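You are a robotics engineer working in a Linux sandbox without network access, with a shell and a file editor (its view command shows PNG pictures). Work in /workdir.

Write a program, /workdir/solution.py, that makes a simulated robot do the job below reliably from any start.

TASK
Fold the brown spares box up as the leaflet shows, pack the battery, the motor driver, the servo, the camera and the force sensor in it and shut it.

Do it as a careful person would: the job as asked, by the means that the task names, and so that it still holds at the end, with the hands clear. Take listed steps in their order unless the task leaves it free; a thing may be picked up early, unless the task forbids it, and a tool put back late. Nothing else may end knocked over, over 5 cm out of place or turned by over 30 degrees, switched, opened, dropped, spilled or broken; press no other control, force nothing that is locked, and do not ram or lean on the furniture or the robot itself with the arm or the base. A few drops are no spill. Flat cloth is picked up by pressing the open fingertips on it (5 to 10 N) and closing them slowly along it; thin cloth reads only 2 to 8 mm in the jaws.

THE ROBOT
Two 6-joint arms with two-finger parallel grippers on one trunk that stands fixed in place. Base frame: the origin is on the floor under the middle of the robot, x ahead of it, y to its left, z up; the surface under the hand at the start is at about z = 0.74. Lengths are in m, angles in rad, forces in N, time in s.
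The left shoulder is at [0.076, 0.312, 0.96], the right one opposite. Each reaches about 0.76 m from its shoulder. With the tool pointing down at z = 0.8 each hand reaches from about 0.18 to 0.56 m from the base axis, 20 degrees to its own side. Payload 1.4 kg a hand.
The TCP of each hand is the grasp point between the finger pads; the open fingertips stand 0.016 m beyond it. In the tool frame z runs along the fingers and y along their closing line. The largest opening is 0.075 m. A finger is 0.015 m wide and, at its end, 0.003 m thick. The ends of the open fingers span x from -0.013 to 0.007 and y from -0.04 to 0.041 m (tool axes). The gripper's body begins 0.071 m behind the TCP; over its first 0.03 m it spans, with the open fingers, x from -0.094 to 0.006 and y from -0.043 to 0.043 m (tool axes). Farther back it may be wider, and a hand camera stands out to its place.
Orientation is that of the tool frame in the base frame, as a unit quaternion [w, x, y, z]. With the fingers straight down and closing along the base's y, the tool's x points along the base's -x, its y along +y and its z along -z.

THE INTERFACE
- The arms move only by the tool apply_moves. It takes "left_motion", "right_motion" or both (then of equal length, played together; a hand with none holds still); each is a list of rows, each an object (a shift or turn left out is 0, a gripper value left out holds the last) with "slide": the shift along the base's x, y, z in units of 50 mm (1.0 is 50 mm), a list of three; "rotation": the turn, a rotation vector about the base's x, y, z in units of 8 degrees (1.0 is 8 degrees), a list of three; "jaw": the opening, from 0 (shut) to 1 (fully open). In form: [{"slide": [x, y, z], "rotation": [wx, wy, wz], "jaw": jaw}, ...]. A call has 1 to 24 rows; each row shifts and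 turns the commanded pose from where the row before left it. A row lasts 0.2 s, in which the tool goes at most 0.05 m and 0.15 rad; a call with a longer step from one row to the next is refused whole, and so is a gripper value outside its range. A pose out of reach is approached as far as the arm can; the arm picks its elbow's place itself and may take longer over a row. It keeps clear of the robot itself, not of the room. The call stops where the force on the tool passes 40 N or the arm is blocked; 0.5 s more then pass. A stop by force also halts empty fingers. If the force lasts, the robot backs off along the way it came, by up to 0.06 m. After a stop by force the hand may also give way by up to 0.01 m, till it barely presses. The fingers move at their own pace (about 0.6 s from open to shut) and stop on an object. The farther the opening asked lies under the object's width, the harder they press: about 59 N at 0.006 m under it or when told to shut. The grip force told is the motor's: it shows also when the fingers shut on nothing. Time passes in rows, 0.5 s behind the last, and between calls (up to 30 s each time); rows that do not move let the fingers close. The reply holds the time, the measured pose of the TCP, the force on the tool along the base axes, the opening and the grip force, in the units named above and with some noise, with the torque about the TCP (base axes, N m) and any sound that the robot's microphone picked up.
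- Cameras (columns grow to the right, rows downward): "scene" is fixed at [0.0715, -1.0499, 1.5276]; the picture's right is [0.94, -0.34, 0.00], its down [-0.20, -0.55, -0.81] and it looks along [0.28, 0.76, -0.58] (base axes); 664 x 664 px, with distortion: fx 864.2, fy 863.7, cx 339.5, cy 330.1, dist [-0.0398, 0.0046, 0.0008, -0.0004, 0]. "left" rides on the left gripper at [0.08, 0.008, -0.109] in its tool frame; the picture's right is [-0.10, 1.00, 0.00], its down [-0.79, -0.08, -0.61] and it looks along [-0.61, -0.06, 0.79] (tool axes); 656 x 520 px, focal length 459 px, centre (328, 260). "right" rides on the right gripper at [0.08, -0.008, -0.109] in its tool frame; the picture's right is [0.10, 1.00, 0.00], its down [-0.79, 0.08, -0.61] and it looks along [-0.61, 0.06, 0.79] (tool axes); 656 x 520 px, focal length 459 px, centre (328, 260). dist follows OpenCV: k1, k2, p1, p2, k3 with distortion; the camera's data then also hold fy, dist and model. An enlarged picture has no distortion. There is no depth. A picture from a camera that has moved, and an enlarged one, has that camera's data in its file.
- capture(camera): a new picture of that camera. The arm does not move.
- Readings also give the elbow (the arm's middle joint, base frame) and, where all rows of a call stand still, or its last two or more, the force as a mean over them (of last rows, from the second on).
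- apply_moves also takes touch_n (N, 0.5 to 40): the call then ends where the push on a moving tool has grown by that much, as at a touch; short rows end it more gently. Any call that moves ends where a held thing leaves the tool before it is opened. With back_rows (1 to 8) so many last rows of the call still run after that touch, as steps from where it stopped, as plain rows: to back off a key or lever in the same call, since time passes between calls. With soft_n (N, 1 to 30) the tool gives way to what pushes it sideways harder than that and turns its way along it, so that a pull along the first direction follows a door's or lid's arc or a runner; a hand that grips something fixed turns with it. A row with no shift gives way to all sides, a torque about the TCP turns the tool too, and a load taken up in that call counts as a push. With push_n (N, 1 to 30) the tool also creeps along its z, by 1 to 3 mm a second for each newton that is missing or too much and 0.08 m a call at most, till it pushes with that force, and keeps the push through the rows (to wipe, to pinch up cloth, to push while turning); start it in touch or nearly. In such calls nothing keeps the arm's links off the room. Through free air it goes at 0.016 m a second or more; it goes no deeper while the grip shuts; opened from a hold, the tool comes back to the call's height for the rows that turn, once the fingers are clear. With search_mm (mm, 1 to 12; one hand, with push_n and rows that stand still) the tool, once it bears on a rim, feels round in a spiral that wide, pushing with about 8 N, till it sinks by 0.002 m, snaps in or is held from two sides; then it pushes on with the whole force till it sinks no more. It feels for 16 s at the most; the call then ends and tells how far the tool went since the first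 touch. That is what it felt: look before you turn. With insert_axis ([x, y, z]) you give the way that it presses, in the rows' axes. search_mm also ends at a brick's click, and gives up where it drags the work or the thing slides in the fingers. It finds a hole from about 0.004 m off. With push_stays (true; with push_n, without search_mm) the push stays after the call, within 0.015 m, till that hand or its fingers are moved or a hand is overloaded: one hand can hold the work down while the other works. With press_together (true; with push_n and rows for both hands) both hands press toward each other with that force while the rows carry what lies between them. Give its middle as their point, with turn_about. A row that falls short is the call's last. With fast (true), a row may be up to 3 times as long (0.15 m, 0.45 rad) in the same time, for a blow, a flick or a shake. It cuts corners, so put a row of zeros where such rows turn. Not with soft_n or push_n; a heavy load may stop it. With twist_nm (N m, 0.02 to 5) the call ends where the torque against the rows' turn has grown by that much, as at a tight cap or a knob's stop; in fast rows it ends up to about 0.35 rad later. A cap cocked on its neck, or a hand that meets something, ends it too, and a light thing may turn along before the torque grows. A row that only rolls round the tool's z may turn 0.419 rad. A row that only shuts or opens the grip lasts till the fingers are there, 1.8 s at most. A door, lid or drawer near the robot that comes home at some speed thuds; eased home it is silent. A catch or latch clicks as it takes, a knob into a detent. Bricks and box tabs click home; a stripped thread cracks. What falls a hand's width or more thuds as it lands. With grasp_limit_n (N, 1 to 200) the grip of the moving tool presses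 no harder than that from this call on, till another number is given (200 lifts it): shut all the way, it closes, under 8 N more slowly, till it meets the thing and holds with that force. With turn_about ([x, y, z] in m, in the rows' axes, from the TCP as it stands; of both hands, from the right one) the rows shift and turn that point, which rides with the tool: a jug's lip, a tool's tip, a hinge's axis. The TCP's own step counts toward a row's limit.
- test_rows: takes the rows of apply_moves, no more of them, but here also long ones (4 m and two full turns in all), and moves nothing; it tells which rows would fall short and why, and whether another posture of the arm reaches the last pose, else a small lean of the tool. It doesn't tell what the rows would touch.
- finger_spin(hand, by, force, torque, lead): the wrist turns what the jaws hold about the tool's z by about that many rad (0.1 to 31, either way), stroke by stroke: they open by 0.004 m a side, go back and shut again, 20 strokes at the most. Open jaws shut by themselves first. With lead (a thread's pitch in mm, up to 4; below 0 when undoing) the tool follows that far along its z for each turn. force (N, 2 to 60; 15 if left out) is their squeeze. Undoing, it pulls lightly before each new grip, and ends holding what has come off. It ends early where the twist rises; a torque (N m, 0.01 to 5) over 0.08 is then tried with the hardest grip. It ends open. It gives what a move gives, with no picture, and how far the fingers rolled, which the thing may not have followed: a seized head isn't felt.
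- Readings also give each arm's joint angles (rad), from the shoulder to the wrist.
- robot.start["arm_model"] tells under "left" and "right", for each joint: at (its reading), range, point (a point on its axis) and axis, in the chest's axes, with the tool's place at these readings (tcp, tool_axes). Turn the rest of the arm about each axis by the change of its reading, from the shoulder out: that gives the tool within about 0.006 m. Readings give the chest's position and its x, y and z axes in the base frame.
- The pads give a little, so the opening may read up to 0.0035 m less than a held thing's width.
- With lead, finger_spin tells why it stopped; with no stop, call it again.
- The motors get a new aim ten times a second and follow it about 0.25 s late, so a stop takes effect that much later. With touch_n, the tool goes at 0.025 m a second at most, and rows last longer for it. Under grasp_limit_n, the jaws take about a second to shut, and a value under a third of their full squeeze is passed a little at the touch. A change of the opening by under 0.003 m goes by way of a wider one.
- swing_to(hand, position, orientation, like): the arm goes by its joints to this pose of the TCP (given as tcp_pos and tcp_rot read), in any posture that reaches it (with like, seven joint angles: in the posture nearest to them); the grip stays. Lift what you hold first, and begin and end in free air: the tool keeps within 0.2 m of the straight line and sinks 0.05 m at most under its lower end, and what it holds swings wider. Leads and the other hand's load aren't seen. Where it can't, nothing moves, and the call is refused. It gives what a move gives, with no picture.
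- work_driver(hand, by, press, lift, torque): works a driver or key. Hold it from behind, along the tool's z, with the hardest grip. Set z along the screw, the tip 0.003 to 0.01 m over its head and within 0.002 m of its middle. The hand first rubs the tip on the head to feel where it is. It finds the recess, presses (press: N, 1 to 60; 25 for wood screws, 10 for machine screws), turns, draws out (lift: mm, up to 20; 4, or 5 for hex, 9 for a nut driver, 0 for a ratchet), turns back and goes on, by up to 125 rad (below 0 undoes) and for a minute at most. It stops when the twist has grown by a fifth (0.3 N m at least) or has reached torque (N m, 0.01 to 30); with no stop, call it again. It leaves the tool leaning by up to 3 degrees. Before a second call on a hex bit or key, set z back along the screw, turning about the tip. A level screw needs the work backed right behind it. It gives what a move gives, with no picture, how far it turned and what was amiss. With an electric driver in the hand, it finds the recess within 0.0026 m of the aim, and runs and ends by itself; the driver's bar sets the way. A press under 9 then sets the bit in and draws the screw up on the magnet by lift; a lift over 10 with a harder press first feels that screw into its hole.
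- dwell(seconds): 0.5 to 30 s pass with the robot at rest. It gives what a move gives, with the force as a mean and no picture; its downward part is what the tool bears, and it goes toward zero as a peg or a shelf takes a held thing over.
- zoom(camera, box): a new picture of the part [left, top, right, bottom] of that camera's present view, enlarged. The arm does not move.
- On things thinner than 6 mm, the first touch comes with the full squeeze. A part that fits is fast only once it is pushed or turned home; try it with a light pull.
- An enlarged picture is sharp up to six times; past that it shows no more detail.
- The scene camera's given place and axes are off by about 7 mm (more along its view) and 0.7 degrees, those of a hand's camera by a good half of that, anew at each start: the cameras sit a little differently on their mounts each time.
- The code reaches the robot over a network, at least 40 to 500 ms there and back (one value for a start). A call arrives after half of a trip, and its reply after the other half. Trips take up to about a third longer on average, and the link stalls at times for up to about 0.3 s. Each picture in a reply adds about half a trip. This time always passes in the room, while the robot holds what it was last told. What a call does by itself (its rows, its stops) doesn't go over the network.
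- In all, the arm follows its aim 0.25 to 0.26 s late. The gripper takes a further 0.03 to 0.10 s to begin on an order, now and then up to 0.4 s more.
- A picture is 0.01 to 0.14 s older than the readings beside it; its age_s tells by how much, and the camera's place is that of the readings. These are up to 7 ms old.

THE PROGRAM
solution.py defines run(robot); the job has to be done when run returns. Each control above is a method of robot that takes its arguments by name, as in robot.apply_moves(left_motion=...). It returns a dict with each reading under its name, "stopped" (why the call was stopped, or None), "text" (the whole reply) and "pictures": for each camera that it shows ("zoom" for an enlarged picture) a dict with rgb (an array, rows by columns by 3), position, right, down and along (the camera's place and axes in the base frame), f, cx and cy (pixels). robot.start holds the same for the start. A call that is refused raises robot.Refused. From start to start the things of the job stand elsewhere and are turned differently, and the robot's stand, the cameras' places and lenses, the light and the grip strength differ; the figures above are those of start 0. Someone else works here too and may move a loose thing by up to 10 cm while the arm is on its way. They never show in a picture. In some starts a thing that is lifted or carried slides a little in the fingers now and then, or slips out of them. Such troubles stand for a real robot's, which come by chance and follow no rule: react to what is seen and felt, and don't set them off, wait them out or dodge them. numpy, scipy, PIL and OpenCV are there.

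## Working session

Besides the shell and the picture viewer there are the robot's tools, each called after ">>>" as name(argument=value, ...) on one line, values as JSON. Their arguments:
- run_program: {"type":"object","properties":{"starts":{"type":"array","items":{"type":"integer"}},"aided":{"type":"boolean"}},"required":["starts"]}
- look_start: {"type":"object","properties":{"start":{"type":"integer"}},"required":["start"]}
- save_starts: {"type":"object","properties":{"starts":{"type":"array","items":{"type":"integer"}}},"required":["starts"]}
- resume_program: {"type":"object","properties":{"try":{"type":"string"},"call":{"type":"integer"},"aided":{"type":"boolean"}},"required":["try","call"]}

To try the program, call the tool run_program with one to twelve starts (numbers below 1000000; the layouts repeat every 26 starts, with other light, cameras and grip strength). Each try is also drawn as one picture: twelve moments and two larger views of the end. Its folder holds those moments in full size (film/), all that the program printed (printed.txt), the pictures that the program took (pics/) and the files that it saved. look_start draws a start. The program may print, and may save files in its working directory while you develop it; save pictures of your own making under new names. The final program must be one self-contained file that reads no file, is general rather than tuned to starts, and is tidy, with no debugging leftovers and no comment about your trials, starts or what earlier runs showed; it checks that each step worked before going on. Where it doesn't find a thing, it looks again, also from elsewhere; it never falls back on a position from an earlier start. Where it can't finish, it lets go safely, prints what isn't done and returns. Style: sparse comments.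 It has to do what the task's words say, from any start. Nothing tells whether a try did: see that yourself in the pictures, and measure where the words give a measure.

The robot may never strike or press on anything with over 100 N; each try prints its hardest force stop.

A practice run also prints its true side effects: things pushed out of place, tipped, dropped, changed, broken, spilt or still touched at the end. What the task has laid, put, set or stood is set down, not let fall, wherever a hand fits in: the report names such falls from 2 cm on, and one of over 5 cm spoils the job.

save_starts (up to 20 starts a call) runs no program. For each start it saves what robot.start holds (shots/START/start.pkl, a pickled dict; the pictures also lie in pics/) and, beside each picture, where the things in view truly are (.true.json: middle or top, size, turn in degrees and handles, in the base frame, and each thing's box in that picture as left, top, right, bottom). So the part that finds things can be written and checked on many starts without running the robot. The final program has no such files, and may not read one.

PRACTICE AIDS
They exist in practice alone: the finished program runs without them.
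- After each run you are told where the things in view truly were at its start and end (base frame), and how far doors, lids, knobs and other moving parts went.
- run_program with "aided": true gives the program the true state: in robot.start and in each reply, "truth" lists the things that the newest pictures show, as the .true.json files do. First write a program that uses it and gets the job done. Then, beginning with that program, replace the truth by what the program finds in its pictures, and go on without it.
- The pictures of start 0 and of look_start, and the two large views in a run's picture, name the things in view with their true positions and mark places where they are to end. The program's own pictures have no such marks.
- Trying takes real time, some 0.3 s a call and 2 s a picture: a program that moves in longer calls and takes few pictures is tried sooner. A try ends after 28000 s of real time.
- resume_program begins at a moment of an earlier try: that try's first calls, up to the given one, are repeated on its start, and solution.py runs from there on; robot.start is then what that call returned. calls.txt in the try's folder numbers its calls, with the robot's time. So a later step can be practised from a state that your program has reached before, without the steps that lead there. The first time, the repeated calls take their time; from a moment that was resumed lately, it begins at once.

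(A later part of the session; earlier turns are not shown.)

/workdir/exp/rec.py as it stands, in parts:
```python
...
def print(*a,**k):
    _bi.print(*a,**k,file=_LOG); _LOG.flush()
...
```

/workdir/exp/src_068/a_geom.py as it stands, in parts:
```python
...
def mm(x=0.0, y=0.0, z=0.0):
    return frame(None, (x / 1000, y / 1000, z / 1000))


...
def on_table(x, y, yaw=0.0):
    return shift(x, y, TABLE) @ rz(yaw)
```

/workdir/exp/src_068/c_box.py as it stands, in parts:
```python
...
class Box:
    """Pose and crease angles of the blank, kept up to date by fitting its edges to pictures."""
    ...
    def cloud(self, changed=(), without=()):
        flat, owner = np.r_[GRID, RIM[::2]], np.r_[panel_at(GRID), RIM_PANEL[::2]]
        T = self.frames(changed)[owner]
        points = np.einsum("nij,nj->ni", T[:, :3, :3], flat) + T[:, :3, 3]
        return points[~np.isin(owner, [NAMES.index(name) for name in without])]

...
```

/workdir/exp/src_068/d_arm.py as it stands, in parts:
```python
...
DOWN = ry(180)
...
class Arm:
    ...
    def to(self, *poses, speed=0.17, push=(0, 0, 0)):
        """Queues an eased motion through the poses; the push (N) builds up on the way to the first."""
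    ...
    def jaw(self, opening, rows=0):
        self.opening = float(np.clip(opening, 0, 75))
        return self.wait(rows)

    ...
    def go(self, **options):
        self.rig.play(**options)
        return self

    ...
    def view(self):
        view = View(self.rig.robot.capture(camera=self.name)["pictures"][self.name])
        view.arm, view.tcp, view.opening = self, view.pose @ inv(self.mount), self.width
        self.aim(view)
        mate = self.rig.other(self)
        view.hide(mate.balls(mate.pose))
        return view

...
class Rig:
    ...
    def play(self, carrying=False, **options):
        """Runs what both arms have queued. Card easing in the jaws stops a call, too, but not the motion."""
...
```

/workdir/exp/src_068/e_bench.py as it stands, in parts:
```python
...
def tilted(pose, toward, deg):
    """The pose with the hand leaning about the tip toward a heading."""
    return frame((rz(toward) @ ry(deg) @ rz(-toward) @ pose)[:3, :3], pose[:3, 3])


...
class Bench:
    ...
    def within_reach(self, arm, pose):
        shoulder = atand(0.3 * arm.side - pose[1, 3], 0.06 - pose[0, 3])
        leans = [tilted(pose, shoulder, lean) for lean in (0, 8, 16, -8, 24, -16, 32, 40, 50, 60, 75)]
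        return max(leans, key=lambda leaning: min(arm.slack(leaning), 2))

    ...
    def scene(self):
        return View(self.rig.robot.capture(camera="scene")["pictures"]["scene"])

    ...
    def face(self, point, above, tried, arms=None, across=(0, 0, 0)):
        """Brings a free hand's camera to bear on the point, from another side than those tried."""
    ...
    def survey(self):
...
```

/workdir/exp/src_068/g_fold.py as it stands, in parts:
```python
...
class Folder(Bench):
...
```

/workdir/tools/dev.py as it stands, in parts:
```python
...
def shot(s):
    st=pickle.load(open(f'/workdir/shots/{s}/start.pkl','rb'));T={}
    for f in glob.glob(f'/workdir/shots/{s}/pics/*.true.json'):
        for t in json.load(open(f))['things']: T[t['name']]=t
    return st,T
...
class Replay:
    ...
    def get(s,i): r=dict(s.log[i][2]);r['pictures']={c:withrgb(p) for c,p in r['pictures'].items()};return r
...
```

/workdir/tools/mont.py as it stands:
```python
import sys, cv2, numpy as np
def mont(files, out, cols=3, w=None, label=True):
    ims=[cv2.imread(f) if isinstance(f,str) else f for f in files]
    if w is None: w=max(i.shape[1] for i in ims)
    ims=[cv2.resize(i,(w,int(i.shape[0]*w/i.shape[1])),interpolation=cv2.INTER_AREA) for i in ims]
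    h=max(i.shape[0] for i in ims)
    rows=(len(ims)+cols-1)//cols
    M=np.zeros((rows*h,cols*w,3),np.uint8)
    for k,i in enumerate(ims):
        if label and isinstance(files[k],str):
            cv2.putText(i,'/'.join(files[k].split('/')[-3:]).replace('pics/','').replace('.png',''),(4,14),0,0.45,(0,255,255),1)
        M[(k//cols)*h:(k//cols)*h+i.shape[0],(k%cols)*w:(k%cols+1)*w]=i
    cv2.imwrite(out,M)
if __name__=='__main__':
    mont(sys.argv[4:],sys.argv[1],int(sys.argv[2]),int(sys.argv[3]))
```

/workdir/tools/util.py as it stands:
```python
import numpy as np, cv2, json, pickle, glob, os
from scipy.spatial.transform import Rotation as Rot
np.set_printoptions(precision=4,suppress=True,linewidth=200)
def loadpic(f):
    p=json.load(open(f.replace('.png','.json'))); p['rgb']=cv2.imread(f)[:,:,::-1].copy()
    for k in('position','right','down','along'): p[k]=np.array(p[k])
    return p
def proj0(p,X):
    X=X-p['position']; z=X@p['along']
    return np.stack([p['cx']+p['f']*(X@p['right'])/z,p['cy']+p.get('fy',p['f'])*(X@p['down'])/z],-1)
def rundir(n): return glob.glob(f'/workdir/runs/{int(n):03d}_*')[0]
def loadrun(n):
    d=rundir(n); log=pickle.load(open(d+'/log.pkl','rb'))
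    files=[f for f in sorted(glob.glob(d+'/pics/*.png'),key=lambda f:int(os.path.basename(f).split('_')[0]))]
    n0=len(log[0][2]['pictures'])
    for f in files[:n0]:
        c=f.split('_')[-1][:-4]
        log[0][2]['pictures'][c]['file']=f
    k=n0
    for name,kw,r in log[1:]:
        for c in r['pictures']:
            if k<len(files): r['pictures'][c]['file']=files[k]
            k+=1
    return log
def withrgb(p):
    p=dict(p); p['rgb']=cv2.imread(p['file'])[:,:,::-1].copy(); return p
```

View /workdir/v/a.png

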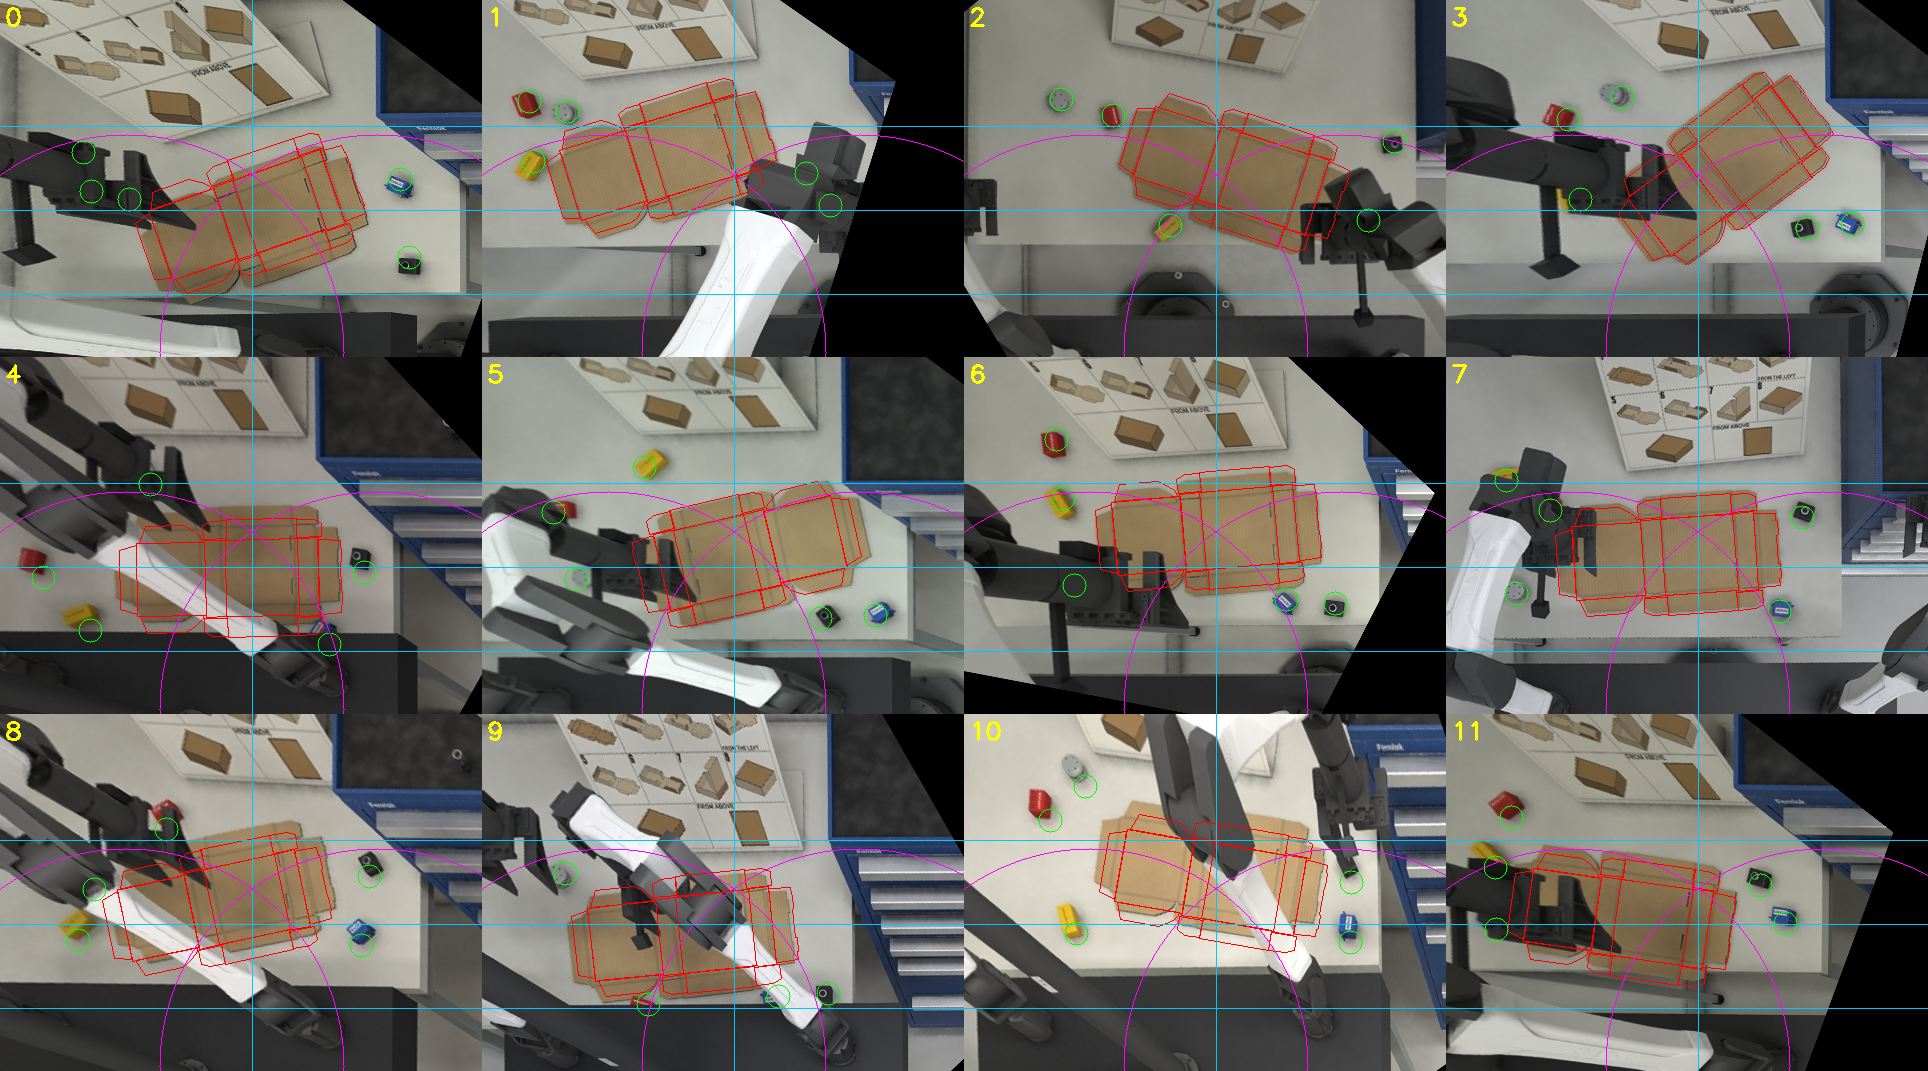

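```bash
cd /workdir && python3 tools/mont.py v/a.png 4 480 runs/025_start1/pics/00[2367]_*.png runs/044_start4/pics/00[2367]_*.png runs/025_start3/pics/00[2367]_*.png; ./py - <<'E'
from dev import *
st,T=shot(7)
for n in ['battery','motor driver','force sensor','servo','camera']: print({k:v for k,v in T[n].items()})
print(T.keys())
E
```

```text
{'name': 'battery', 'centre': [0.605, 0.455, 0.749], 'size': [0.066, 0.034, 0.019], 'yaw': 95.0, 'tilt': 0, 'foot_top_z': [0.74, 0.759], 'box': [584, 302, 628, 334]}
{'name': 'motor driver', 'centre': [0.534, 0.351, 0.749], 'size': [0.05, 0.036, 0.018], 'yaw': -92.0, 'tilt': 0, 'foot_top_z': [0.74, 0.758], 'box': [515, 252, 528, 262]}
{'name': 'force sensor', 'centre': [0.336, 0.433, 0.749], 'size': [0.044, 0.044, 0.019], 'yaw': -4.0, 'tilt': 0, 'foot_top_z': [0.74, 0.759], 'box': [614, 8, 656, 81]}
{'name': 'servo', 'centre': [0.293, -0.195, 0.75], 'size': [0.054, 0.039, 0.02], 'yaw': -96.0, 'tilt': 0, 'foot_top_z': [0.74, 0.76]}
{'name': 'camera', 'centre': [0.519, -0.249, 0.75], 'size': [0.042, 0.036, 0.02], 'yaw': -110.0, 'tilt': 0, 'foot_top_z': [0.74, 0.76]}
dict_keys(['brown spares box', 'battery', 'brown spares box inside', 'motor driver', 'servo', 'camera', 'force sensor', 'brown spares box left lid wing', 'brown spares box lid', 'brown spares box left back ear', 'brown spares box lid flap', 'brown spares box back wall', 'brown spares box right lid wing', 'brown spares box left side', 'brown spares box right back ear', 'top tool chest drawer'])
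```

View /workdir/v/a.png

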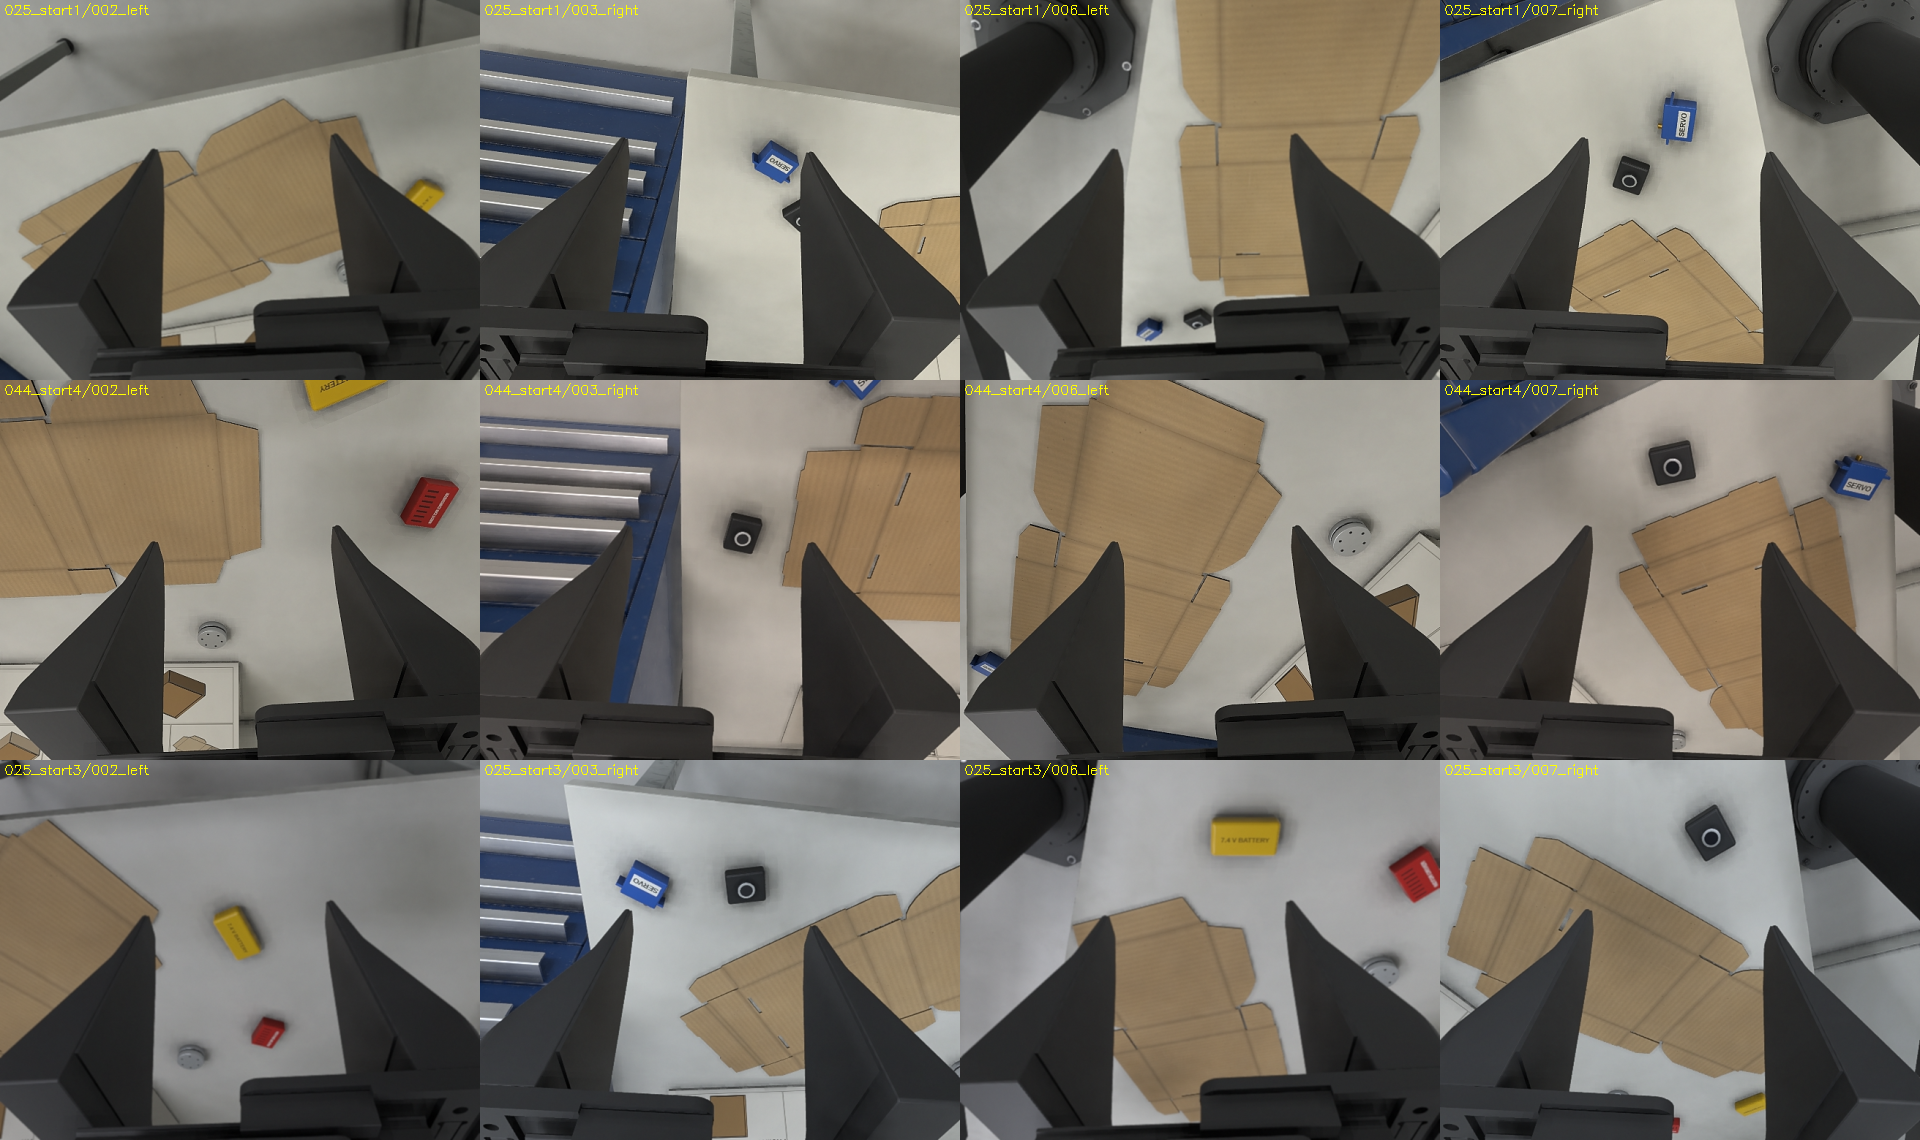

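```bash
cd /workdir && ./py - <<'E'
from dev import *
np.set_printoptions(precision=2)
for s in range(13):
    st,T=shot(s);b=T['brown spares box'];c=Box(on_table(*b['centre'][:2],b['yaw'])).cloud()
    I=np.array([T[n]['centre'][:2] for n in ['battery','motor driver','force sensor','servo','camera'] if n in T])
    print(s,'blank',c.min(0)[:2],c.max(0)[:2],'items',*I)
    print('     ',[(n[:14],t['centre'],t.get('size')) for n,t in T.items() if not n.startswith('brown') and n not in ['battery','motor driver','force sensor','servo','camera']],st['left_tcp_pos'],st['right_tcp_pos'])
E
```

```text
0 blank [ 0.2  -0.27] [0.58 0.28] items [0.44 0.38] [0.54 0.4 ] [0.43 0.29] [ 0.47 -0.35] [ 0.29 -0.38]
      [] [0.2497, 0.4807, 0.9521] [0.3138, -0.1141, 0.9524]
1 blank [ 0.34 -0.1 ] [0.71 0.45] items [0.52 0.48] [0.66 0.49] [0.64 0.4 ] [ 0.41 -0.23] [ 0.49 -0.17]
      [] [0.2051, 0.5166, 0.9903] [0.2988, -0.3957, 0.9727]
2 blank [ 0.3  -0.32] [0.68 0.23] items [0.36 0.11] [0.62 0.24] [0.66 0.37] [ 0.37 -0.36] [ 0.56 -0.43]
      [] [0.3457, 0.5022, 0.9524] [0.2997, -0.1464, 1.0163]
3 blank [ 0.27 -0.32] [0.72 0.19] items [0.42 0.28] [0.61 0.31] [0.67 0.18] [ 0.37 -0.37] [ 0.35 -0.26]
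      [] [0.3389, 0.5088, 0.9522] [0.3536, -0.1762, 0.952]
4 blank [ 0.23 -0.22] [0.51 0.31] items [0.25 0.39] [0.38 0.5 ] [0.6  0.24] [ 0.21 -0.18] [ 0.39 -0.27]
      [] [0.3678, 0.2575, 0.9519] [0.3241, -0.0815, 0.952]
5 blank [ 0.26 -0.3 ] [0.6  0.24] items [0.64 0.21] [0.53 0.43] [0.37 0.37] [ 0.28 -0.34] [ 0.28 -0.21]
      [] [0.2848, 0.5704, 0.9535] [0.2696, -0.0499, 0.9528]
6 blank [ 0.34 -0.25] [0.64 0.29] items [0.56 0.36] [0.7  0.38] [0.36 0.34] [ 0.32 -0.17] [ 0.31 -0.28]
      [] [0.2992, 0.5587, 0.9527] [0.2543, -0.0999, 1.0126]
7 blank [ 0.28 -0.2 ] [0.57 0.34] items [0.6  0.46] [0.53 0.35] [0.34 0.43] [ 0.29 -0.2 ] [ 0.52 -0.25]
      [('top tool chest', [0.611, -0.7, 0.872], None)] [0.3315, 0.214, 0.9952] [0.3741, -0.4519, 0.9499]
8 blank [ 0.28 -0.19] [0.62 0.35] items [0.36 0.41] [0.62 0.2 ] [0.48 0.37] [ 0.35 -0.26] [ 0.51 -0.28]
      [] [0.3021, 0.1412, 0.9975] [0.3193, -0.0967, 0.9522]
9 blank [ 0.23 -0.15] [0.53 0.39] items [0.21 0.2 ] [0.52 0.4 ] [ 0.23 -0.1 ] [ 0.23 -0.23]
      [] [0.3135, 0.241, 1.0131] [0.2732, -0.004, 0.9523]
10 blank [ 0.33 -0.27] [0.66 0.28] items [0.38 0.33] [0.65 0.39] [0.73 0.31] [ 0.36 -0.32] [ 0.5  -0.32]
      [] [0.2491, 0.4767, 1.0213] [0.2709, -0.4456, 0.9855]
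11 blank [ 0.25 -0.09] [0.57 0.45] items [0.54 0.48] [0.65 0.44] [0.39 0.48] [ 0.4  -0.21] [ 0.49 -0.15]
      [] [0.2315, 0.6101, 0.9526] [0.2716, -0.0387, 0.9516]
12 blank [ 0.16 -0.17] [0.55 0.37] items [0.3  0.41] [0.57 0.33] [0.27 0.53] [ 0.24 -0.24] [ 0.32 -0.25]
      [('socket', [0.49, -0.621, 0.974], [0.019, 0.018, 0.028])] [0.3064, 0.248, 1.0096] [0.3014, -0.3878, 0.9497]
```

```bash
cd /workdir && cat > exp/g1.py <<'E'
def run(robot):
    b=Folder(robot);b.survey()
    for x,y,yaw,lean in ((0.42,0.3,15,18),(0.3,0.24,-40,-8)):
        for arm in b.arms:
            arm.jaw(75).to(b.within_reach(arm,tilted(on_table(x,(y if arm.side>0 else y-0.06)*arm.side,yaw*arm.side)@mm(z=215)@DOWN,180,lean)),speed=0.23)
        b.rig.play()
        [arm.view() for arm in b.arms]
    b.scene()
    T={t['name']:t for _,_,r in robot.log for t in r.get('truth',[])}
    for n in ['battery','motor driver','force sensor','servo','camera']:
        p=np.array(T[n]['centre']);arm=b.left if p[1]>0 else b.right
        if n in('force sensor','servo','camera') or n=='battery':
            b.face(p,60,[],[arm]).go();arm.view()
E
./mk g1
```

```text
(no output)
```

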